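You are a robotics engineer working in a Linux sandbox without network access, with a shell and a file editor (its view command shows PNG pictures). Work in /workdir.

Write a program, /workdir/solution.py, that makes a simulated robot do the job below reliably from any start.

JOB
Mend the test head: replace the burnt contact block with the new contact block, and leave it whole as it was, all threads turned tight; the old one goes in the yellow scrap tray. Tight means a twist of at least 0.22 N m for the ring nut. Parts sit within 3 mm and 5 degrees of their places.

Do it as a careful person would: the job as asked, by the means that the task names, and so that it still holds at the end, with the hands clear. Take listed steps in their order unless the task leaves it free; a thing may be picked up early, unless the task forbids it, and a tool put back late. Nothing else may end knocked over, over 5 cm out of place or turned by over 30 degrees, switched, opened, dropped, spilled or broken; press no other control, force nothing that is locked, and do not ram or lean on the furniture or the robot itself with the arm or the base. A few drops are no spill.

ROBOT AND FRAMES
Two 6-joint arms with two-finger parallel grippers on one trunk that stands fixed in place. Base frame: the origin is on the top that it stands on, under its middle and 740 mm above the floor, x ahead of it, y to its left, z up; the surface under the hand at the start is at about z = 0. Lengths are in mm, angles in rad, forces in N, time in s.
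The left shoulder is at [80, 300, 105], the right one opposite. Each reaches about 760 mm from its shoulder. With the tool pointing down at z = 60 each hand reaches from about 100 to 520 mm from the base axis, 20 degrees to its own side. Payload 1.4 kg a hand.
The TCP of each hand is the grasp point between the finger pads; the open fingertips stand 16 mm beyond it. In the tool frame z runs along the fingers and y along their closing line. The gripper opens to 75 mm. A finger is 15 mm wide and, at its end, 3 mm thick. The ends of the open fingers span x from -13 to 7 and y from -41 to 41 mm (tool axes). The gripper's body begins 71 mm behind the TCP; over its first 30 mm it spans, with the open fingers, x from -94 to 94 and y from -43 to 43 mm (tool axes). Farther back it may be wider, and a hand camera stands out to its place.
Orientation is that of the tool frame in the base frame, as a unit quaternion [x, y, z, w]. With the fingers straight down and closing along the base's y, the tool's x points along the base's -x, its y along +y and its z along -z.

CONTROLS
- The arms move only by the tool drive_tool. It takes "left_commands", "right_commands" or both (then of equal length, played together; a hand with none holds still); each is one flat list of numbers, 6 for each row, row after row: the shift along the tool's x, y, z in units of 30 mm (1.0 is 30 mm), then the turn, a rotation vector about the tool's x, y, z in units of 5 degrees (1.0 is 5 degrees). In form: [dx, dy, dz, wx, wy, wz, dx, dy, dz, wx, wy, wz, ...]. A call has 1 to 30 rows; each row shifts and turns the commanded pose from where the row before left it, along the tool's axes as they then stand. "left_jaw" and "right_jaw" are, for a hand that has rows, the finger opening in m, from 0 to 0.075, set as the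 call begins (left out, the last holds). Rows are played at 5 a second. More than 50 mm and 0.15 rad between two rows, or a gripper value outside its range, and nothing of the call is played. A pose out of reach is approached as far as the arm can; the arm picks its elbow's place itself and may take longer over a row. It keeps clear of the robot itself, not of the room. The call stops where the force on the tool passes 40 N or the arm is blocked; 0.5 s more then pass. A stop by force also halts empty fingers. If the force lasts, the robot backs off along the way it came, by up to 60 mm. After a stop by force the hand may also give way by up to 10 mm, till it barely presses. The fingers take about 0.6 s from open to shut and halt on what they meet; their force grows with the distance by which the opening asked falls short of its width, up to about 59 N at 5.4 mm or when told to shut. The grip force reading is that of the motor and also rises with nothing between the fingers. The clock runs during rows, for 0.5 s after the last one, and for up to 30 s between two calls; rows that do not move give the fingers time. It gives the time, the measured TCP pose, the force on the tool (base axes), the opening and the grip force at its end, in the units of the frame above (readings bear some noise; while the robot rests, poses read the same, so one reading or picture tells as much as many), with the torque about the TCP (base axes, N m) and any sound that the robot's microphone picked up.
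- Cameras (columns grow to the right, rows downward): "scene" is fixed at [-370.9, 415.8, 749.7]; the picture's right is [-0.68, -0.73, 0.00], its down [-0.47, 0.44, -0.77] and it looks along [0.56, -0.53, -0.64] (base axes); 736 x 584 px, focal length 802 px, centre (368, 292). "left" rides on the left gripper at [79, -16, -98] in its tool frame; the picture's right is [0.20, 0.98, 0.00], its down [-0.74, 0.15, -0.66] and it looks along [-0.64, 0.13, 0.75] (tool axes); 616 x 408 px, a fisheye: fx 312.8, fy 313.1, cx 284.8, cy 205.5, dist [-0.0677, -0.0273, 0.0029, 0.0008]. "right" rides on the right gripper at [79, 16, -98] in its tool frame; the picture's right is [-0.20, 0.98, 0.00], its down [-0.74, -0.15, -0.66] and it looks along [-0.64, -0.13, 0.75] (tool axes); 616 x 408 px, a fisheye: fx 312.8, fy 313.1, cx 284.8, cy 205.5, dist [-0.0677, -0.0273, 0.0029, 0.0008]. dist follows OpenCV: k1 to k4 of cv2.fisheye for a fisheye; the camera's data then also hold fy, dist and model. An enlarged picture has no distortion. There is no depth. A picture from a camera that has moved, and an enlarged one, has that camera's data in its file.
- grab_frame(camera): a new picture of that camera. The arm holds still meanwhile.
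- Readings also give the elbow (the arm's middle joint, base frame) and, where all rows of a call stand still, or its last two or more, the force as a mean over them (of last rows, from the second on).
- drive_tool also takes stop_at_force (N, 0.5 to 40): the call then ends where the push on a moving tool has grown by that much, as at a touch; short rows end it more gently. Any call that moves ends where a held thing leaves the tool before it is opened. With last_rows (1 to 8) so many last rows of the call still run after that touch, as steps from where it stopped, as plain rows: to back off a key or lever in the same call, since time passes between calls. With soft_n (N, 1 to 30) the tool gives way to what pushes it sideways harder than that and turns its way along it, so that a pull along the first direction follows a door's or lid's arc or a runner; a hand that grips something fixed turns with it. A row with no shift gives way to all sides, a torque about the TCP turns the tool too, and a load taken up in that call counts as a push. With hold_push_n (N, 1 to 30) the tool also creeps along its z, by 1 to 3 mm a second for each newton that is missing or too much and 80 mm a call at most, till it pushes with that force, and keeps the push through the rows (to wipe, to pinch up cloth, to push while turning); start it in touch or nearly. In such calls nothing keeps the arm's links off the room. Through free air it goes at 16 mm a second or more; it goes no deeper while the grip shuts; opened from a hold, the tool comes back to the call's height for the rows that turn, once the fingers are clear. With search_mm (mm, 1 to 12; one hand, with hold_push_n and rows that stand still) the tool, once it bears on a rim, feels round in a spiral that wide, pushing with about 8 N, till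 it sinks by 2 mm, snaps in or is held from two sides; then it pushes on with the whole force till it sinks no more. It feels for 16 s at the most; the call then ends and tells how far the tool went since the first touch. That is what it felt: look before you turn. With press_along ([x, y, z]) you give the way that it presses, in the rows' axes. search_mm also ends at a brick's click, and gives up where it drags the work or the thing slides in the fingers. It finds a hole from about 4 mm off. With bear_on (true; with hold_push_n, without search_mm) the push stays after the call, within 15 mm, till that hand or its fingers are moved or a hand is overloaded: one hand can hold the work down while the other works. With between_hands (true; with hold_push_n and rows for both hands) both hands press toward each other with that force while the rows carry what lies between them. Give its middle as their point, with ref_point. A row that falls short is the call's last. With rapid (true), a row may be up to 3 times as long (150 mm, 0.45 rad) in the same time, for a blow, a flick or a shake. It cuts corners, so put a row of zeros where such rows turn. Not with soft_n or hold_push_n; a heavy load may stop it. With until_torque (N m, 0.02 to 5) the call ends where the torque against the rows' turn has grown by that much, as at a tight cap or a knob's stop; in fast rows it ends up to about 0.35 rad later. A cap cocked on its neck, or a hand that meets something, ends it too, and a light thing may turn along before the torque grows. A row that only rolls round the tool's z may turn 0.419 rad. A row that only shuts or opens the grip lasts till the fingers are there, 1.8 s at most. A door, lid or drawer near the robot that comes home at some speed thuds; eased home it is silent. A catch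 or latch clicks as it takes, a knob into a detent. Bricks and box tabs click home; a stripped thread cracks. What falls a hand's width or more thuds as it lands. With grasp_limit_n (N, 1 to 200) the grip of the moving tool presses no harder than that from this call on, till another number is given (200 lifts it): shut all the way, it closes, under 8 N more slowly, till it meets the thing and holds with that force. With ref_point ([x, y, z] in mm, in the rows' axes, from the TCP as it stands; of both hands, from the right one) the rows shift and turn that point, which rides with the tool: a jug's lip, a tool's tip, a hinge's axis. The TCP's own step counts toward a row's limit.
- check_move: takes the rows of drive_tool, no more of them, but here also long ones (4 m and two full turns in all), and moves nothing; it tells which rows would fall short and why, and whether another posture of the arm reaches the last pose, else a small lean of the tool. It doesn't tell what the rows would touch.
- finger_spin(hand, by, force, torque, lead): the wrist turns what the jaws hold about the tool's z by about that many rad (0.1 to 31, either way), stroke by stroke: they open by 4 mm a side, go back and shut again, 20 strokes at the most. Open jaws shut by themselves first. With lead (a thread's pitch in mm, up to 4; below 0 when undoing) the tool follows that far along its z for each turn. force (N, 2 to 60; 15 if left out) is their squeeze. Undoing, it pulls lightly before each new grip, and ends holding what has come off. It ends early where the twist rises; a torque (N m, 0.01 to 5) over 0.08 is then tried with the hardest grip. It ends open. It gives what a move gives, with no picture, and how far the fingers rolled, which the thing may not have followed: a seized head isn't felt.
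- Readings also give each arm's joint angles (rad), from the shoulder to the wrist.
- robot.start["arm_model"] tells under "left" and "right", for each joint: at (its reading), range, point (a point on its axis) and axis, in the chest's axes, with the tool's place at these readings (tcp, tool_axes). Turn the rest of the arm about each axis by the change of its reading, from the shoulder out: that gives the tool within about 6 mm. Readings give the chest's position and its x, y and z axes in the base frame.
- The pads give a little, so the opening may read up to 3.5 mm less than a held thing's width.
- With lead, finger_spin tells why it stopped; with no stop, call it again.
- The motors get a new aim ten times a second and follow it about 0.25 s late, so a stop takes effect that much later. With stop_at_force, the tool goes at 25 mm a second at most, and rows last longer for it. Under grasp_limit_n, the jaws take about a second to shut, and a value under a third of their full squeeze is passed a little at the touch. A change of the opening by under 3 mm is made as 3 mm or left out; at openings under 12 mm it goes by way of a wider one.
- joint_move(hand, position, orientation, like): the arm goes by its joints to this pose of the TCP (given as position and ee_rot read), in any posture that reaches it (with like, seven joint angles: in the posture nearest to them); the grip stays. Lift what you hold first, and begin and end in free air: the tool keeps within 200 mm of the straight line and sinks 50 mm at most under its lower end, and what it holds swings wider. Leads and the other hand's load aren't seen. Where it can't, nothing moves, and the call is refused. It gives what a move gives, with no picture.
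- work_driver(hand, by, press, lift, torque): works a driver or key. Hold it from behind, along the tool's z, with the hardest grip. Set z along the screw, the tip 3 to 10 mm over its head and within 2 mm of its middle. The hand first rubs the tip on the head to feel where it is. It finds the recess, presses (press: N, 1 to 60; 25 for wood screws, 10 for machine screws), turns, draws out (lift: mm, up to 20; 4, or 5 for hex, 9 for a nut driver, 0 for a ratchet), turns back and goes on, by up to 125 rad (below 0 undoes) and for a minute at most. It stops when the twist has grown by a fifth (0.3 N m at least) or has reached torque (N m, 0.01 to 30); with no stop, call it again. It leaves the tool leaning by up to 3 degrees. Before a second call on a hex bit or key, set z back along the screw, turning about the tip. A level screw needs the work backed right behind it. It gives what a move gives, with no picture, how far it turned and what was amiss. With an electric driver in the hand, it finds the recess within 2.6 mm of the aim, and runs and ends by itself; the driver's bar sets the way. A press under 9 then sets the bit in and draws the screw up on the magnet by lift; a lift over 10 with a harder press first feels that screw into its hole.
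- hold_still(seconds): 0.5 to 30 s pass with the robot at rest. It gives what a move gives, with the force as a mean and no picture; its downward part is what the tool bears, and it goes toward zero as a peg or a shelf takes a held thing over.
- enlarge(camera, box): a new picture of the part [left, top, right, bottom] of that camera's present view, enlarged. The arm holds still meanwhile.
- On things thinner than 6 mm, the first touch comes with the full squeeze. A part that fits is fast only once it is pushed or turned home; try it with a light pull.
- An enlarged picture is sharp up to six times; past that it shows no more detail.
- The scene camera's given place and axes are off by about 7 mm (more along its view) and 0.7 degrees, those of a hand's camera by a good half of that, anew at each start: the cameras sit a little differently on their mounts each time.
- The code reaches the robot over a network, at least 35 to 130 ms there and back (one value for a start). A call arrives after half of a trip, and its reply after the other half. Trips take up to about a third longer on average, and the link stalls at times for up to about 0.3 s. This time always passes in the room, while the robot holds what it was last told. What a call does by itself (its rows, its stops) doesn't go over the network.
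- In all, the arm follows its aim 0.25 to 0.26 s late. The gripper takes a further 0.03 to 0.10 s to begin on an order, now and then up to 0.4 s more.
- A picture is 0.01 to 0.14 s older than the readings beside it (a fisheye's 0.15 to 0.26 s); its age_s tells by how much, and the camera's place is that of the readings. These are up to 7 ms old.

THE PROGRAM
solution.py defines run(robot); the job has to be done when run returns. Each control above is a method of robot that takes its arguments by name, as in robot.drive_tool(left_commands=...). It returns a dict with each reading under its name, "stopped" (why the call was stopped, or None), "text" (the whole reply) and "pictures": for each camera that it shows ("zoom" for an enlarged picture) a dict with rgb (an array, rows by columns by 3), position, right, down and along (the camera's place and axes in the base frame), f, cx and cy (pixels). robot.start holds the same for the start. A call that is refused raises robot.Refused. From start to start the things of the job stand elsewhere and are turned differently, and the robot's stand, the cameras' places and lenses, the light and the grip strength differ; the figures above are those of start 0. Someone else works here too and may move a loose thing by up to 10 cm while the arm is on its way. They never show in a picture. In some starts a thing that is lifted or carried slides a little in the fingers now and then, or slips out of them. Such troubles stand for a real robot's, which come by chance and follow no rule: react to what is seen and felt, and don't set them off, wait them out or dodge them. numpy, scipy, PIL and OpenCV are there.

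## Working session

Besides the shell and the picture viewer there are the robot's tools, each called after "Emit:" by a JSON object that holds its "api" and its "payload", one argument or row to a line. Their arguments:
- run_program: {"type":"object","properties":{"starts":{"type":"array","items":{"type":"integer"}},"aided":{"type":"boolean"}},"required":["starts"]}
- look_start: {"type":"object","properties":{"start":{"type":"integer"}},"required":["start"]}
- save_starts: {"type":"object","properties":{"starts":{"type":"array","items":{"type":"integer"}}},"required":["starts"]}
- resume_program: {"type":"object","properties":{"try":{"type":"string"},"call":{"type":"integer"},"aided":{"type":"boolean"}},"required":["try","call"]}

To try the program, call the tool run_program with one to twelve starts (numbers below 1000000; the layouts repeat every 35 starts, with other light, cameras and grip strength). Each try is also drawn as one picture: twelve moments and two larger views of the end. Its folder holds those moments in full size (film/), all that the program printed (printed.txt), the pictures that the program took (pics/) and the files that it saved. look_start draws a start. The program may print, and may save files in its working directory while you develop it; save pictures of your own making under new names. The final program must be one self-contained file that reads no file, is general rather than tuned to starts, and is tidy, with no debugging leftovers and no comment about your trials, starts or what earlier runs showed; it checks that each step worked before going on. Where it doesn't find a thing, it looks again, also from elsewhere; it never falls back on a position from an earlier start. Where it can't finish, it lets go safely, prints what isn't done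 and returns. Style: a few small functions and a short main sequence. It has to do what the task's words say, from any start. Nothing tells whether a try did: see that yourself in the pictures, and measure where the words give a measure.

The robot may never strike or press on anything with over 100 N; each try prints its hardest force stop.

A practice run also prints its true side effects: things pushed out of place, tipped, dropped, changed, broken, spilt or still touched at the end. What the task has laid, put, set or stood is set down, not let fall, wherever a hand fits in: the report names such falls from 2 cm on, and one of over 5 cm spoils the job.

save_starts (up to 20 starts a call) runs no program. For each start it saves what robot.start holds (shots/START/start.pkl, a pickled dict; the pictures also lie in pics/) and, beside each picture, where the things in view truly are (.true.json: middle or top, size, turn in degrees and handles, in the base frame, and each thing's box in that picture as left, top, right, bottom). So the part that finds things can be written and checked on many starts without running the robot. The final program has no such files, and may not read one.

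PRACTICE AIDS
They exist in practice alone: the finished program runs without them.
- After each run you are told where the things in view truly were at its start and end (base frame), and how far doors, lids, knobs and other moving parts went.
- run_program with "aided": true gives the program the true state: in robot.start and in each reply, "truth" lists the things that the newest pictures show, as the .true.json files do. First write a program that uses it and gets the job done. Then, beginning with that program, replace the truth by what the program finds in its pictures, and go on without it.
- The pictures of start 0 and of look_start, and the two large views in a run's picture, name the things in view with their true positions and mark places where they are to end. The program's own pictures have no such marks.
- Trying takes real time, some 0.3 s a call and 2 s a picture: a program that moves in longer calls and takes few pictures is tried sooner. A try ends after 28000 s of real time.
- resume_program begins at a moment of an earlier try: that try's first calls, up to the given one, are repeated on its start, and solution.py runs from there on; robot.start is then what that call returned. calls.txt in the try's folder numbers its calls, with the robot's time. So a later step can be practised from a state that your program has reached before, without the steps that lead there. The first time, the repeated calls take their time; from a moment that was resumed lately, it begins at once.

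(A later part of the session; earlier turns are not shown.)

```bash
cd /workdir/dev; cat src/c_arm.py src/d_cell.py
```

```text
# ---------------------------------------------------------------- an arm

ROW_UNITS = np.r_[[30.0] * 3, [np.radians(5)] * 3]
WRIST = shift(-44, 0, -166.25)
WRIST_MOTOR = box((40, 72, 105), (-32, 0, 32), (-31, 35))      # it sticks out from the wrist, away from the base
FINGER_BOX, WORK_BOX = [165, 110, 405, 350], [150, 10, 430, 290]


def subdivided(path, stride, swing):
    """The path with poses put in, so that no step is longer than stride or turns by more than swing."""
    poses = [path[0]]
    for start, end in zip(path, path[1:]):
        step = step_between(start, end)
        count = int(max(norm(step[:3]) / stride, norm(step[3:]) / swing)) + 1
        poses += [stepped(start, step * (i + 1) / count) for i in range(count)]
    return poses


class Arm:
    """One arm with its camera. Its poses are the readings, set level by what the camera has seen."""

    def __init__(self, robot, side):
        self.robot, self.side = robot, side
        self.outward = 1 if side == 'left' else -1
        self.base = np.array([60.0, 300.0 * self.outward, 0.0])
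        self.gains = colour_gains(robot.start['pictures'][side])
        self.lean = np.zeros(2)             # by how much the readings are out of level, along and across the arm
        self.table = 0.0                    # the height at which this arm finds the table
        self.mount = np.eye(4)              # where the camera finds the fingers, against where they should be
        self.held, self.grip = None, None   # the thing in the hand and its pose in the tool frame
        self.held_widths = (0, OPEN)        # between these openings the thing is still there
        self.trail = []                     # poses by which the hand has come, the latest first
        self.resting = False
        self.read(robot.start)

    def read(self, reply):
        self.reading = (shift(*reply[self.side + '_position'])
                        @ turn(*Rotation.from_quat(reply[self.side + '_ee_rot']).as_rotvec()))
        self.width = reply[self.side + '_width']
        self.moment = np.array(reply[self.side + '_moment'])
        return reply

    @property
    def pose(self):
        return self.leaned(self.reading, -1)

    def azimuth(self, poses):
        return np.arctan2(poses[..., 1, 3] - self.base[1], poses[..., 0, 3] - self.base[0])

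    def leaned(self, poses, sign=1):
        """The readings that belong to these poses, or with sign -1 the other way round."""
        heading = turn(z=self.azimuth(poses))
        result = heading @ turn(*sign * self.lean) @ inv(heading) @ poses
        result[..., :3, 3] = poses[..., :3, 3]
        return result

    def level_on(self, seen):
        """Take the pose of something that is known to stand level as level, and return it anew."""
        relative = inv(self.pose) @ seen
        up = (turn(z=-self.azimuth(self.reading)) @ seen)[:3, 2]
        self.lean = self.lean + (-up[1], up[0])
        return self.pose @ relative

    def at(self, azimuth, radius, z, yaw=0.0, tilt_x=0.0, tilt_y=0.0):
        """The hand's pose in cylinder coordinates round the arm's base; yaw 0 has the camera on the inside."""
        return shift(*self.base) @ turn(z=azimuth) @ shift(radius, 0, z) @ turn(tilt_x, tilt_y) @ turn(z=yaw) @ DOWN

    def coordinates(self, pose):
        azimuth = self.azimuth(pose)
        local = turn(z=-azimuth) @ shift(*-self.base) @ pose @ DOWN
        tilt = np.array([-local[1, 2], local[0, 2]]) / np.sinc(tilt_of(local) / np.pi)
        return np.r_[azimuth, local[0, 3], local[2, 3], yaw_of(local), tilt]

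    def slack(self, poses):
        """How far the joints stay from their limits at these poses; below zero, a pose is out of reach."""
        upper, fore, crank = 264, 252.24, .2402
        wrist = shift(*-self.base) @ self.leaned(poses) @ WRIST
        wrist = turn(z=-np.arctan2(wrist[..., 1, 3], wrist[..., 0, 3])) @ wrist
        lean = np.arctan2(wrist[..., 0, 2], -wrist[..., 2, 2])
        out, up = wrist[..., 0, 3] - 20 - 74 * np.sin(lean), wrist[..., 2, 3] - 105 + 74 * np.cos(lean)
        span = np.hypot(out, up)
        elbow = np.arccos(np.clip((upper ** 2 + fore ** 2 - span ** 2) / (2 * upper * fore), -1, 1))
        forearm = np.arctan2(up, out) - np.arcsin(np.clip(upper * np.sin(elbow) / span, -1, 1))
        return np.minimum.reduce([crank - .035 + lean - forearm, elbow - crank - .09, (2.7 - elbow) / 3,
                                  (2.059 - abs(yaw_of(wrist @ DOWN))) / 2])

    def clearance(self, poses, balls):
        """How far these balls on the tool and the wrist's motor stay from both bases, the mast and its pole."""
        wrist = poses @ WRIST
        heading = turn(z=self.azimuth(wrist))
        motor = apply(heading, [(64, 0, 12)]) + wrist[..., None, :3, 3]
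        middles, radii = np.concatenate([apply(poses, balls[:, :3]), motor], -2), np.r_[balls[:, 3], 39]
        shoulder, upper_arm = (self.base + apply(heading, [point]) for point in ((21, 0, 111), (61, 0, 250)))
        other_base = self.base * (1, -1, 1)
        body = [(self.base, shoulder, 43), (shoulder, upper_arm, 3), (other_base, other_base + (0, 0, 300), 60),
                ((0, 0, 0), (0, 0, 36), 48), ((0, 0, 70), (-175, 0, 670), 17)]
        body += [(base + (0, -71, 37), base + (0, 71, 37), 40) for base in (self.base, other_base)]
        return np.min([to_line(middles, start, end) - radius - radii for start, end, radius in body], (0, -1))

    def awkwardness(self, poses, balls):
        """A cost for hand poses near the joints' limits or the robot's own body; inf for the impossible."""
        slack, clearance = self.slack(poses), self.clearance(poses, balls)
        costs = .12 / np.maximum(slack, .02) + np.interp(clearance, (-12, 4, 12, 30), (36, 14, 3, 0))
        return np.where((slack > 0) & (clearance > -12), costs, np.inf)

    def hull_points(self, poses, points):
        """These points of the tool frame and those of the wrist's motor, for the hand at each of the poses."""
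        wrist = poses @ WRIST
        motor = apply(turn(z=self.azimuth(wrist)), WRIST_MOTOR) + wrist[..., None, :3, 3]
        return np.concatenate([apply(poses, points), motor], -2)

    def rows(self, path):
        readings = self.leaned(np.array(path))
        return np.array([step_between(a, b) for a, b in zip(readings, readings[1:])]) / ROW_UNITS

    def can_follow(self, path):
        """Ask the robot whether it would get along the path."""
        picks = np.unique(np.linspace(0, len(path) - 1, 29).round().astype(int))
        rows = self.rows([self.pose, *np.array(path)[picks]])
        try:
            reply = self.robot.check_move(**{self.side + '_commands': rows.ravel().tolist()})
        except self.robot.Refused:
            return False
        return 'fall short' not in reply['text']

    def drive(self, rows, **options):
        """Play the rows and tell whether they were stopped."""
        self.resting = False
        for first in range(0, len(rows), 30):
            commands = {self.side + '_commands': np.ravel(rows[first:first + 30]).tolist()}
            stopped = self.read(self.robot.drive_tool(**commands, **options))['stopped']
            self.check_load()
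            if stopped:
                return True
        return False

    def check_load(self):
        if self.held and not self.held_widths[0] < self.width < self.held_widths[1]:
            lost, self.held = self.held, None
            pose = self.pose @ self.grip
            lost.pose = shift(z=self.table - lost.lowest(pose)) @ pose
            raise Trouble(f'the {lost.name} has left the fingers')

    def follow(self, path, stride=35, swing=.14, **options):
        return self.drive(self.rows(subdivided([self.pose, *path], stride, swing)), **options)

    def settle(self, pose, within=.7, tries=4):
        """The soft joints stop short of an aim, so what is left is commanded again. Return the distance left."""
        for _ in range(tries):
            error = step_between(self.pose, pose)
            if norm(error[:3]) < within and norm(error[3:]) < within / 100:
                break
            self.follow([pose], stride=12)
        return norm(step_between(self.pose, pose)[:3])

    def lower(self, depth, force):
        """Go straight down, at most by depth; tell whether something was met."""
        return self.follow([shift(z=-depth) @ self.pose], stop_at_force=force)

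    def lift(self, height):
        self.follow([shift(z=height) @ self.pose], stride=8)

    def jaws(self, width, **options):
        self.drive(np.zeros((2, 6)), **{self.side + '_jaw': min(width, OPEN) / 1000}, **options)

    def open_to(self, width):
        if not self.held and abs(self.width - width) > 3:
            self.jaws(width)

    def release(self):
        thing, self.held = self.held, None
        thing.pose = self.pose @ self.grip
        self.jaws(self.width + 16)

    def view_of(self, picture):
        view = View(picture, self.gains, self.pose @ inv(self.mount) @ inv(self.reading))
        view.screens = [corners for corners, _, _ in moved(fingers(self.width + 1), self.pose)]
        return view

    def look(self, zoom=None):
        self.read(self.robot.hold_still(seconds=.5))
        self.check_load()
        reply = self.robot.enlarge(camera=self.side, box=zoom) if zoom else self.robot.grab_frame(camera=self.side)
        return self.view_of(reply['pictures']['zoom' if zoom else self.side])

    def calibrate(self):
        """Find out how the camera sits on the hand, from the open fingers in its picture."""
        view = self.look(FINGER_BOX)
        view.screens = []
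        seen, match = fit(view, self.pose, fingers(self.width), (4, 4, 4, .004, .004, .004),
                          (50, 40, 30, 20, 12, 6, 4, 3))
        if match > .35:
            self.mount = self.mount @ inv(self.pose) @ seen
        return match > .35

    def find_grip(self, view):
        """Measure where the held thing sits in the hand, for it may slide there."""
        thing, twist = self.held, .1 if self.held.yaws > 1 else 1e-4
        seen, match = fit(view, self.pose, moved(thing.edges, self.grip), (4, 1, 4, .02, .08, twist))
        if match > .4:
            self.grip = inv(self.pose) @ seen @ self.grip
        view.screens += [corners for corners, _, _ in moved(thing.edges, self.pose @ self.grip)]
        return match > .4


# ---------------------------------------------------------------- the workplace

LOWEST_TRAVEL = 40              # whatever is carried stays this high, clear of all that lies flat on the table
HEAD_CLEAR = 76                 # a part's foot is clear of all that is on the head at this height
LEAFLET_DOUBT = 22              # how far the leaflet may stand from where it is seen
LAST_RESORT = 200               # what it costs to go nearer to it than that
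DETOURS = np.transpose(combinations(*[[0, -25, 25, -50, 50, -75, 75, -100, 100]] * 2))     # across and along the arm


class Cell:
    """Both arms and what is known of the table."""

    def __init__(self, robot):
        self.robot = robot
        self.arms = [Arm(robot, 'left'), Arm(robot, 'right')]
        self.scene_gains = colour_gains(robot.start['pictures']['scene'])
        self.head, self.dowels, self.tray = test_head(), dowels(), scrap_tray()
        self.hood, self.nut, self.plate = dust_hood(), ring_nut(), guide_plate()
        self.old_block = contact_block('burnt contact block', 'brown')
        self.new_block = contact_block('new contact block', 'green')
        self.stack = [self.old_block, self.plate, self.nut, self.hood]      # what is on the head, from below
        self.things = [self.head, self.dowels, self.tray, self.new_block, *self.stack]
        self.leaflet = None
        self.failed_grasps = []
        self.cells = np.stack(np.meshgrid(np.arange(-60, 501, 10), np.arange(-660, 661, 10), [0.0]), -1)[:, :, 0]
        self.bare = np.zeros(self.cells.shape[:2], np.float32)              # 1 where bare table has been seen

    @property
    def on_head(self):
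        return [self.dowels, *self.stack]

    def put_head(self, pose):
        self.head.pose = pose
        for part in self.on_head:
            part.pose = pose @ shift(z=part.seat)

    def note_table(self, view):
        near = norm(self.cells - view.eye, axis=-1) < 3 * view.eye[2]
        self.bare = np.maximum(self.bare, near * view.shows('table', self.cells).round())

    def scene_view(self):
        return View(self.robot.grab_frame(camera='scene')['pictures']['scene'], self.scene_gains)

    def nearest_arm(self, thing):
        return min(self.arms, key=lambda arm: norm(thing.pose[:2, 3] - arm.base[:2]) + 40 * arm.resting)

    def tops(self, points, margin, headroom=0.0, without=()):
        """The height of the things under the points (-inf for the table), each widened by margin."""
        height = np.full(points.shape[:-1], -np.inf)
        for thing in self.things:
            if thing.pose is not None and thing not in without:
                length, width, radius = thing.footprint
                gap = to_rectangle(points, thing.middle, yaw_of(thing.pose), length, width) - radius
                over = (abs(gap + 2) - 2 if thing is self.tray else gap) < margin
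                top = thing.top + headroom * (1 if thing in self.on_head else 2)
                height = np.where(over, np.maximum(height, top), height)
        return height

    def to_leaflet(self, points):
        """How far the points are from the leaflet's outline on the table, and how far behind its foot."""
        gap = to_rectangle(points, self.leaflet[:3, 3], yaw_of(self.leaflet), -LEAFLET_FOOT, LEAFLET_HALF_WIDTH)
        return gap, (points - self.leaflet[:3, 3]) @ self.leaflet[:3, 0] - LEAFLET_FOOT

    def ground(self, points, margin, headroom=0.0, without=()):
        """As tops, with the leaflet."""
        gap, depth = self.to_leaflet(points)
        slope = np.clip((depth + margin + LEAFLET_DOUBT) * LEAFLET_SLOPE, 0, LEAFLET_HEIGHT)
        leaflet = np.where(gap < margin + LEAFLET_DOUBT, slope, -np.inf)
        return np.maximum(leaflet, self.tops(points, margin, headroom, without))

    def route(self, arm, start, goal, load):
        """The best way for the hand with its load, round things rather than over them; None if there is none."""
        first, last = arm.coordinates(start), arm.coordinates(goal)
        count = int(max(norm(goal[:2, 3] - start[:2, 3]), 200 * norm(last[3:] - first[3:])) / 25) + 4
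        azimuth, radius, z, *turns = np.linspace(first, last, count).T[..., None]
        z[1:-1] = z.min()
        from_ends = np.minimum(np.arange(count), np.arange(count)[::-1])[:, None, None]

        def raised(detours, extra=0):
            """The poses at these detours, as high as they have to be, and whether the load hangs over something."""
            poses = arm.at(azimuth + detours[..., 0] / radius, radius + detours[..., 1], z, *turns)
            points = arm.hull_points(poses, load.points)
            ground = self.ground(points, np.minimum(4 + 5 * from_ends, 18) + extra, 9, [load.thing])
            floor = np.maximum(ground, arm.table + np.minimum(25 + 10 * from_ends, LOWEST_TRAVEL))
            over = np.isfinite(ground[..., :len(load.rim)]).any(-1)
            return shift(z=np.maximum((floor - points[..., 2]).max(-1), 0)) @ poses, over

        (poses, _), (roomy, over) = raised(DETOURS), raised(DETOURS, 20)
        costs = arm.awkwardness(poses, load.balls) / 2 + poses[..., 2, 3] / 10 + roomy[..., 2, 3] / 25 + 2 * over
        if load.thing:      # what falls beside the base is hard to get back
            costs += np.maximum(210 - radius - DETOURS[:, 1], 0) / 8
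        chain = cheapest_chain(poses[..., :2, 3], costs)
        if chain is None:
            return None
        detours = DETOURS[chain].astype(float)
        detours[1:-1] = (detours[:-2] + 2 * detours[1:-1] + detours[2:]) / 4
        path = raised(detours[:, None])[0][:, 0]
        apart = abs(np.subtract.outer(np.arange(count), np.arange(count)))
        path[:, 2, 3] = (path[:, 2, 3] - 18 * np.maximum(apart - 1, 0)).max(1)
        return [*path, path[-1], goal] if arm.slack(path[1:]).min() > 0 else None

    def find_route(self, arm, *legs):
        """A way that the arm can follow, or None. Each leg is a goal and the load that is taken there."""
        path = [arm.pose]
        for goal, load in legs:
            route = self.route(arm, path[-1], goal, load)
            if not route or not arm.can_follow(path + route):
                return None
            path += route
        return path[1:]

    def go(self, arm, goals, costs):
        """Go to the cheapest of the goals that can be reached, and return its number.

        Where none can, the hand backs out along the way it came and tries from there.
        """
        load = Load(arm, arm.width, arm.held, arm.grip)
        while np.isfinite(costs).any():
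            for number in cheapest(costs, 20):
                path = self.find_route(arm, (goals[number], load))
                if path:
                    arm.trail = path[-5::-3][:3]
                    if arm.follow(path, stride=20 if arm.held else 35):
                        raise Trouble(f'the {arm.side} arm was stopped on its way')
                    return number
            if not arm.trail:
                break
            arm.follow(self.route(arm, arm.pose, shift(z=load.overhang) @ arm.trail.pop(0), load) or [arm.pose])
        raise Trouble(f'no way was found for the {arm.side} arm')

    def rest(self, arm):
        if not arm.resting:
            azimuth, radius = combinations([.6, .9, .3, 1.2], [235, 200, 270])
            goals = arm.at(azimuth * arm.outward, radius, 135)
            self.go(arm, goals, self.costs(arm, goals, OPEN) + np.arange(len(goals)))
            arm.resting = True

    def make_room_for(self, arm):
        self.rest(self.arms[arm is self.arms[0]])

    def travel(self, arm, goals, costs):
        self.make_room_for(arm)
        return self.go(arm, goals, costs)

    def costs(self, arm, poses, width, rise=0.0, without=()):
        """How awkward these hand poses are, from which the hand also has to rise; inf for the impossible."""
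        balls = hand_balls(width, arm.outward)
        costs = np.maximum(arm.awkwardness(poses, balls), arm.awkwardness(shift(z=rise) @ poses, balls))
        possible = np.isfinite(costs)
        points = arm.hull_points(poses[possible], hand_points(width))
        touching, close = ((self.tops(points, margin, without=[arm.held, *without]) > points[..., 2] - 2).any(-1)
                           for margin in (3, 14))
        gap, depth = self.to_leaflet(points)
        room = np.maximum(gap, np.maximum(points[..., 2], 0) / LEAFLET_SLOPE - depth).min(-1) - LEAFLET_DOUBT
        costs[possible] += (np.where(touching | (room < -30), np.inf, 2.0 * (close | (room < 14)))
                            + (room < 3) * (LAST_RESORT - 3 * room))
        return costs


class Load:
    """The room that a hand takes up, with the thing that it may hold, as points and as balls in the tool frame."""

    def __init__(self, arm, width, thing=None, grip=None):
        self.thing, self.rim, self.balls = thing, np.zeros((0, 3)), hand_balls(width, arm.outward)
        if thing:
            radius = norm(thing.footprint)
            self.rim = apply(grip, np.r_[disc(radius, 0)[::6], disc(radius, thing.height)[::12]])
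            self.balls = np.r_[self.balls, [(*self.rim.mean(0), radius)]]
        self.points = np.r_[self.rim, hand_points(width)]
        self.overhang = self.points[:, 2].max() - hand_points(width)[:, 2].max()


def cheapest(costs, count):
    return [number for number in np.argsort(costs)[:count] if np.isfinite(costs[number])]


def cheapest_chain(places, costs):
    """One place of each row, from the first of the first row to the first of the last, in short steps."""
    total, choices = np.where(np.arange(costs.shape[1]), np.inf, 0), []
    for before, after, cost in zip(places, places[1:], costs[1:]):
        strides = norm(after[:, None] - before, axis=-1)
        options = total + np.where(strides < 42, (strides / 25) ** 2, np.inf)
        choices.append(options.argmin(1))
        total = options.min(1) + cost
    chain = [0]
    for choice in reversed(choices):
        chain.insert(0, choice[chain[0]])
    return chain if np.isfinite(total[0]) else None
```

```bash
cd /workdir/dev; cat src/e_find.py; cat wrap.py; cat sum.sh
```

```text
# ---------------------------------------------------------------- finding things

def sightings(cell, view, thing, table=0.0):
    """Rough places of the thing by its colour, on the table or on the head, the nearest to its last one first."""
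    places = []
    for pixel in blobs(view, thing):
        if not is_printed(view, pixel, cell.leaflet):
            for foot in [thing.seat] if thing in cell.stack else [0, cell.head.height, 60]:
                place = view.point_at(pixel, table + foot + thing.bulk) - (0, 0, thing.bulk)
                on_head = cell.head.pose is not None and norm(place[:2] - cell.head.pose[:2, 3]) < 75
                within_reach = min(norm(place - arm.base) for arm in cell.arms) < 520 and place[0] > -80
                if within_reach and (on_head or not foot or thing in cell.stack):
                    places.append(place)
    last = (200, 0, 0) if thing.pose is None else thing.pose[:3, 3]
    return sorted(places, key=lambda place: norm(place - last))


def unlikeliness(cell, arm, thing, poses):
    """A penalty for poses that are far from the last one, hang in the air or lie in the table."""
    middles, lowest = apply(poses, [(0, 0, thing.bulk)])[:, 0], thing.lowest(poses)
    others = [other for other in cell.things if other is not cell.head]
    floor = np.maximum(cell.tops(middles, -10, without=others), arm.table)
    support = np.maximum(cell.tops(middles, max(thing.footprint), without=[thing]), floor)
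    gap = np.maximum(lowest - support, floor - lowest)
    return np.clip((gap - 8) / 50, 0, .3) + norm(poses[:, :3, 3] - thing.pose[:3, 3], axis=1) / 1200


def best_fit(view, thing, places, attitudes, penalty):
    """Try the thing in each attitude at each place; return the best pose and its match."""
    attitudes = attitudes.reshape(-1, 4, 4) @ shift(z=-thing.bulk)
    centres = np.add(places, (0, 0, thing.bulk))[:, None]
    rise = np.maximum(-thing.lowest(attitudes) - thing.bulk, 0)[:, None]
    centres = centres + (view.eye - centres) * rise / (view.eye - centres)[..., 2:]
    starts = (shift(*np.moveaxis(centres, -1, 0)) @ attitudes).reshape(-1, 4, 4)
    for tilt, reaches in ((.06, (20, 10, 6, 4)), (.15, (12, 8, 6, 4, 3, 3))):
        spread = (15, 15, 10, tilt, tilt, .3 if thing.yaws > 1 else 1e-4)
        poses, matches = map(np.array, zip(*(fit(view, start, thing.edges, spread, reaches) for start in starts)))
        matches -= penalty(poses)
        starts = poses[cheapest(-matches, 5)]
    return starts[0], matches.max()


def likely_attitudes(thing):
    """How a thing may lie: as before, upright, fallen or leaning. With each, the match that makes it needless."""
    yield attitude(thing.pose), 1
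    yield turn(z=yaw_of(thing.pose) + circle(thing.yaws)), .85
    if thing.falls:
        yield np.array([turn(z=circle(max(thing.yaws, 18))) @ fall for fall in thing.falls]), .85
        way, tilt, yaw = combinations(circle(8), (.5, 1.1, 1.6, 2.1, 2.6), circle(min(thing.yaws, 8)))
        yield turn(z=way) @ turn(x=tilt) @ turn(z=yaw), .75


def spot(cell, arm, thing):
    """Look for a loose thing with the hand's camera and note how it lies; tell whether it was seen."""
    view = arm.look()
    if arm.held:
        arm.find_grip(view)
    if norm(thing.middle - cell.head.middle) < 130:
        measure_head(cell, arm, view, rough=True)
    cell.note_table(view)
    view.screens += [apply(other.pose, other.body) for other in (cell.hood, cell.nut)
                     if other is not thing and other is not arm.held
                     and norm(other.middle - view.eye) + 25 < norm(thing.middle - view.eye)]
    places = sightings(cell, view, thing, arm.table)[:4]
    pose, match = None, 0.0
    for attitudes, enough in likely_attitudes(thing):
        if places and match < enough:
            other, other_match = best_fit(view, thing, places, attitudes, partial(unlikeliness, cell, arm, thing))
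            if other_match > match + .05:
                pose, match = other, other_match
    if match > .5:
        thing.pose = pose
    return match > .5


def look_at(cell, arm, place):
    """Take the hand to where its camera has a good view of that place."""
    yaw, back, up = combinations(circle(18), (0, 35, 70), (0, -25, 25))
    goals = shift(*place) @ shift(z=95 + up) @ turn(z=arm.azimuth(shift(*place)) + yaw) @ DOWN @ shift(back)
    cell.travel(arm, goals, cell.costs(arm, goals, arm.width) + abs(wrap(yaw)) + back / 25 + abs(up) / 15)


def search_places(cell, thing):
    """Where to look for a thing: where it was, where the scene camera sees its colour, then all over the table."""
    if thing.pose is not None:
        yield thing.pose[:3, 3].copy()
    for arm in cell.arms:
        with suppress(Trouble):
            if not arm.held:
                cell.rest(arm)
    yield from sightings(cell, cell.scene_view(), thing)[:3]
    last = next((known.pose[:3, 3].copy() for known in (thing, cell.head) if known.pose is not None), np.zeros(3))
    sweep = [arm.at(azimuth * arm.outward, radius, 0)[:3, 3] for arm in cell.arms
             for azimuth, radius in ((-1.6, 230), (-1, 330), (-.7, 200), (-.2, 280), (.5, 230), (1.2, 200), (1.8, 200))]
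    yield from sorted(sweep, key=lambda place: norm(place - last))


def seek(cell, thing):
    """Find the thing with a hand's camera: from where that is, if it is over the thing, else from other places."""
    find = spot_hood_on_head if thing in cell.stack else partial(spot, thing=thing)
    for arm in cell.arms:
        arm.open_to(max(arm.width, HALF_OPEN))
        if thing.pose is not None and norm(thing.middle[:2] - arm.pose[:2, 3]) < 50 and find(cell, arm):
            return
    for place in search_places(cell, thing):
        thing.pose = shift(*place) @ (np.eye(4) if thing.pose is None else attitude(thing.pose))
        arm = cell.nearest_arm(thing)
        with suppress(Trouble):
            look_at(cell, arm, place)
            if find(cell, arm):
                return
    raise Unfinished(f'the {thing.name} was not found')


def measure_head(cell, arm, view, rough):
    """Fit the head in the picture and note its pose; tell whether it matched."""
    covers = [part.body * (1.1, 1.1, 1) + (0, 0, part.seat) for part in cell.on_head]
    screens, pose = view.screens, cell.head.pose
    spread = (20, 20, 15, .08, .08, .08) if rough else (4, 4, 4, .02, .02, .03)
    for reaches in ((45, 35, 25), (20, 12, 6, 4, 3)) if rough else ((20, 12, 6, 4, 3),):
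        view.screens = screens + [apply(pose, cover) for cover in covers]
        pose, match = fit(view, pose, cell.head.edges, spread, reaches)
    view.screens = screens
    if match > .65:
        cell.put_head(arm.level_on(pose))
        view.move(cell.head.pose @ inv(pose))
        arm.table = cell.head.pose[2, 3]
    return match > .65


def see_head(cell, arm, rough=False):
    """Measure the head and what the hand holds: finely in an enlarged picture, roughly in a whole one."""
    for whole in (rough, True):
        view = arm.look(None if whole else WORK_BOX)
        if arm.held and not arm.find_grip(view):
            raise Trouble(f'the {arm.held.name} is not where it should be in the hand')
        if measure_head(cell, arm, view, whole):
            return view
    raise Trouble('the head was not recognised')


def spot_hood_on_head(cell, arm):
    view = arm.look()
    cell.note_table(view)
    for place in sightings(cell, view, cell.hood, arm.table)[:3]:
        cell.put_head(shift(*place) @ shift(z=-cell.hood.seat))
        if measure_head(cell, arm, view, rough=True):
            return True
    return False


def back_away(cell, arm):
    """Get a hand clear of the leaflet, beside which or before which it may stand."""
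    depth, across = (inv(cell.leaflet) @ arm.pose)[:2, 3]
    beside = depth > LEAFLET_FOOT + 20 and abs(across) < LEAFLET_HALF_WIDTH + 140
    aside, back = np.sign(across) * 80 * beside * cell.leaflet[:3, 1], -70 * cell.leaflet[:3, 0]
    arm.follow([shift(*aside) @ arm.pose, shift(*aside + back) @ arm.pose], **{arm.side + '_jaw': OPEN / 1000})


def survey(cell):
    """Get the hands away from the leaflet, set up their cameras, and find the things of the job."""
    pictures = cell.robot.start['pictures']
    views = [View(pictures['scene'], cell.scene_gains)] + [arm.view_of(pictures[arm.side]) for arm in cell.arms]
    cell.leaflet = find_leaflet(views)
    for place in sightings(cell, views[0], cell.hood)[:1]:
        cell.put_head(shift(*place) @ shift(z=-cell.hood.seat))
    for arm in cell.arms:
        back_away(cell, arm)
    for arm in cell.arms:
        cell.rest(arm)
        if not arm.calibrate():
            raise Unfinished(f'the {arm.side} camera does not show the fingers')
        views.append(arm.look())
    views.append(cell.scene_view())
    cell.leaflet = find_leaflet(views)
    for view in views:
        cell.note_table(view)
        for thing in (cell.tray, cell.new_block):
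            for place in sightings(cell, view, thing)[:thing.pose is None]:
                thing.pose = shift(*place)
    seek(cell, cell.hood)
"""Development wrapper: logging, checkpoints, resume."""
import sys,pickle,time,traceback,functools
import numpy as np
import sol
np.set_printoptions(precision=1,suppress=True,linewidth=200)
class Proxy:
    def __init__(s,robot,n=0): s.r=robot;s.n=n;s.start=robot.start;s.Refused=robot.Refused;s.t=0;s.last={};s.checks=0
    def __getattr__(s,k):
        f=getattr(s.r,k)
        def call(**kw):
            if k=='drive_tool' and SLIP and CELL: kw=slip(s,kw)
            s.n+=1;r=f(**kw)
            if k=='check_move':
                s.checks+=1
                if 'fall short' in r['text'] and VERB>1: log('   check:',r['text'][:150])
                return r
            s.t=r.get('time_s',s.t);s.last.update(r)
            odd={a:b for a,b in r.items() if not a.startswith(('left_','right_','chest','time_s','text','stopped','truth','pictures','arm_model','taken')) and 'joints allow' not in a and 'times; it has' not in a}
            if odd: log('   odd',k,str(odd)[:200])
            if r.get('stopped') and (VERB>1 or 'as much as was asked' not in r['stopped']): log('   stop:',r['stopped'][:140])
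            return r
        return call
def slip(s,kw):
    """practice: let the held part go at a random moment"""
    cell=CELL[0];arm=next((a for a in cell.arms if a.held and a.side+'_commands' in kw),None)
    if not arm or SLIPS.get((STEP[0]),0)>=SLIP[2]: return kw
    key=arm.side+'_commands';rows=np.reshape(kw[key],(-1,6));pose=arm.pose
    for i,row in enumerate(rows):
        pose=sol.stepped(pose,row*sol.ROW_UNITS);d=np.linalg.norm(pose[:2,3]-cell.head.pose[:2,3])
        if RNG[0].random()<.2*(SLIP[1] if 8<d<85 else SLIP[0]): break
    else: return kw
    SLIPS[STEP[0]]=SLIPS.get(STEP[0],0)+1
    if i: s.n+=1;s.r.drive_tool(**{**kw,key:rows[:i].ravel().tolist()})
    s.n+=1;r=s.r.drive_tool(**{key:rows[i:i+2].ravel().tolist(),arm.side+'_jaw':min(arm.width+10,75)/1000})
    arm.read(r);log('INJECT',arm.held.name,fmt(sol.inv(cell.head.pose)@arm.pose@arm.grip))
    return {key:[0.]*12,arm.side+'_jaw':0.}
SLIP=None;SLIPS={};STEP=[0];RNG=[]
P=None;VERB=1;FITS=[];PICS=[]
def log(*a): print(f'[{P.n} {P.t:.0f}]',*a,flush=True,file=open('log.txt','a'))
def fmt(T): return f'{T[:3,3]} y{np.degrees(sol.yaw_of(T)):.1f} t{np.degrees(sol.tilt_of(T)):.1f}'
def patch(o,name,after):
    f=getattr(o,name)
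    @functools.wraps(f)
    def g(*a,**k):
        r=f(*a,**k);after(r,*a,**k);return r
    setattr(o,name,g)
LAST={};CELL=[]
def install():
    def vi(r,v,pic,gains,*a): v.id=len(PICS);PICS.append(dict(pic={k:x for k,x in pic.items() if k!='rgb'},png=sol.cv2.imencode('.png',pic['rgb'])[1],gains=gains,pose=v.pose,call=P.n))
    patch(sol.View,'__init__',vi)
    def fi(r,v,start,edges,spread,reaches=None):
        LAST['m']=r[1];LAST['id']=v.id
        if reaches is None or reaches[-1]==3: FITS.append(dict(id=v.id,start=start,pose=r[0],match=r[1],edges=edges,screens=list(v.screens),spread=spread))
    patch(sol,'fit',fi)
    m=lambda:f"m{LAST.get('m',0):.2f} #{LAST.get('id')}"
    patch(sol.Arm,'calibrate',lambda r,a:log(a.side,'mount',a.mount[:3,3],m()))
    patch(sol.Arm,'find_grip',lambda r,a,v:log('  grip',fmt(sol.inv(a.grip)@sol.DOWN),m()))
    patch(sol,'measure_head',lambda r,c,a,v,rough=False:log('  head',fmt(c.head.pose),m(),'lean',np.degrees(a.lean),('held '+fmt(sol.inv(c.head.pose)@a.pose@a.grip)+f" F{P.last[a.side+'_ft_force'][2]}") if a.held else ''))
    patch(sol,'spot',lambda r,c,a,thing:log("  spot",thing.name,r,fmt(thing.pose),"m%.2f #%d"%(max([f["match"] for f in FITS[-25:] if (f["pose"]==thing.pose).all()]+[0]),len(PICS)-1)))
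    patch(sol,'find_leaflet',lambda r,v:log('leaflet',fmt(r)))
    patch(sol,'choose_grasp',lambda r,c,p,g:log(' grasp',p.name,r[0].side,fmt(r[1]@sol.DOWN),f'clear {r[0].clearance(p.pose@r[1],sol.hand_balls(p.opening,r[0].outward)):.0f}'))
    patch(sol.Cell,'go',lambda r,c,a,g,k:log('  travel',a.side,fmt(a.pose@sol.DOWN),'miss',sol.step_between(a.pose,g[r])[:3],f'cost {k[r]:.1f} rank {(k<k[r]).sum()}'))
    patch(sol,'close_on',lambda r,a,p,*w:log('  closed',a.width,fmt(sol.inv(CELL[0].head.pose if p.name=='ring nut' and p in CELL[0].stack else p.pose)@a.pose@sol.DOWN)))
    patch(sol.Arm,'lower',lambda r,a,*x,**k:log('  lower',r,fmt(a.pose@a.grip) if a.held else '',P.last[a.side+'_ft_force']))
    patch(sol,'stroke_range',lambda r,c,a:log('  strokes',np.degrees(r)))
    patch(sol,'roll',lambda r,a,x,*y,**k:k.get('pace')!=.4 and log(f'  roll {np.degrees(x):.0f}',r,fmt(a.pose@sol.DOWN),P.last[a.side+'_ft_force'],a.moment.tolist()))
    patch(sol,'check_seat',lambda r,c,a,p:log(' seat ok',p.name,fmt(sol.inv(p.pose)@FITS[-1]['pose']),m()))
    patch(sol,'tighten',lambda r,a,i:log(f'  tighten {r} idle {i:.2f}',fmt(a.pose@sol.DOWN),a.moment.tolist()))
    patch(sol.Arm,'jaws',lambda r,a,w,**k:w==0 and log('  shut',a.width))
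    ti=sol.Trouble.__init__
    sol.Trouble.__init__=lambda s,*a:(log('TROUBLE',*a,[P.last.get(k+'_width') for k in('left','right')]),Exception.__init__(s,*a))[1]
def dump(cell,name):
    for o in (cell,*cell.arms): o.robot=None
    pickle.dump((cell,P.n),open(name,'wb'))
    for o in (cell,*cell.arms): o.robot=P
def main(robot,resume=None,stop=99,verb=1,extra=None,inject=None,seed=0):
    global P,VERB,SLIP
    SLIP=inject;RNG.append(np.random.default_rng(seed+int(abs(sum(robot.start['left_position']))*10)))
    VERB=verb;P=Proxy(robot);install();first=0;t0=time.time()
    if resume:
        import glob
        cell,P.n=pickle.load(open(f'/workdir/runs/{resume[0]}/cp{resume[1]}.pkl','rb'));first=resume[1]
        for o in (cell,*cell.arms): o.robot=P
        fresh=[sol.test_head(),sol.dowels(),sol.scrap_tray(),sol.dust_hood(),sol.ring_nut(),sol.guide_plate(),sol.contact_block('burnt contact block','brown'),sol.contact_block('new contact block','green')]
        for t in cell.things:
            for f in fresh:
                if f.name==t.name: t.__dict__.update({k:v for k,v in f.__dict__.items() if k!='pose'})
        cell.__dict__.setdefault('failed_grasps',[])
        for a in cell.arms: a.__dict__.setdefault('held_widths',(0,75));a.__dict__.setdefault('trail',[])
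    real=sol.steps;Cell=sol.Cell
    def steps(c):
        out=[];CELL.append(c)
        for i,(name,f) in enumerate(real(c)):
            if first<=i<stop:
                def g(i=i,name=name,f=f):
                    STEP[0]=i;sol.Cell=Cell;dump(c,f'cp{i}.pkl');log(f'== {i} {name} (real {time.time()-t0:.0f}s, checks {P.checks})');f();dump(c,f'cp{i+1}.pkl')
                out.append((name,g))
        if extra: out.append(('extra',lambda:extra(c)))
        return out
    sol.steps=steps
    if resume: sol.Cell=lambda r:cell
    sol.print=lambda *a:(log(*a),a[0].startswith('Trying') or print(a[0][:100]))
    try: sol.run(P)
    except Exception: traceback.print_exc(file=sys.stdout)
    log(f'end real {time.time()-t0:.0f}s cpu {time.process_time():.0f}s')
    pickle.dump((PICS,FITS),open('fits.pkl','wb'))
#!/bin/bash
# sum.sh RUN : troubles and oddities of each start
for d in /workdir/runs/$1_start*; do echo "--- $(basename $d) $(grep -c 'held' $d/log.txt) looks; $(tail -1 $d/log.txt)"; grep -E "INJECT|TROUBLE|Stopped|Error|odd|stop:|tighten|not clear" $d/log.txt | grep -v "torque grew" | sed 's/   odd drive_tool//; s/approached as far as the arm can//' | cut -c1-${3:-140} | head -${2:-12}; done
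```

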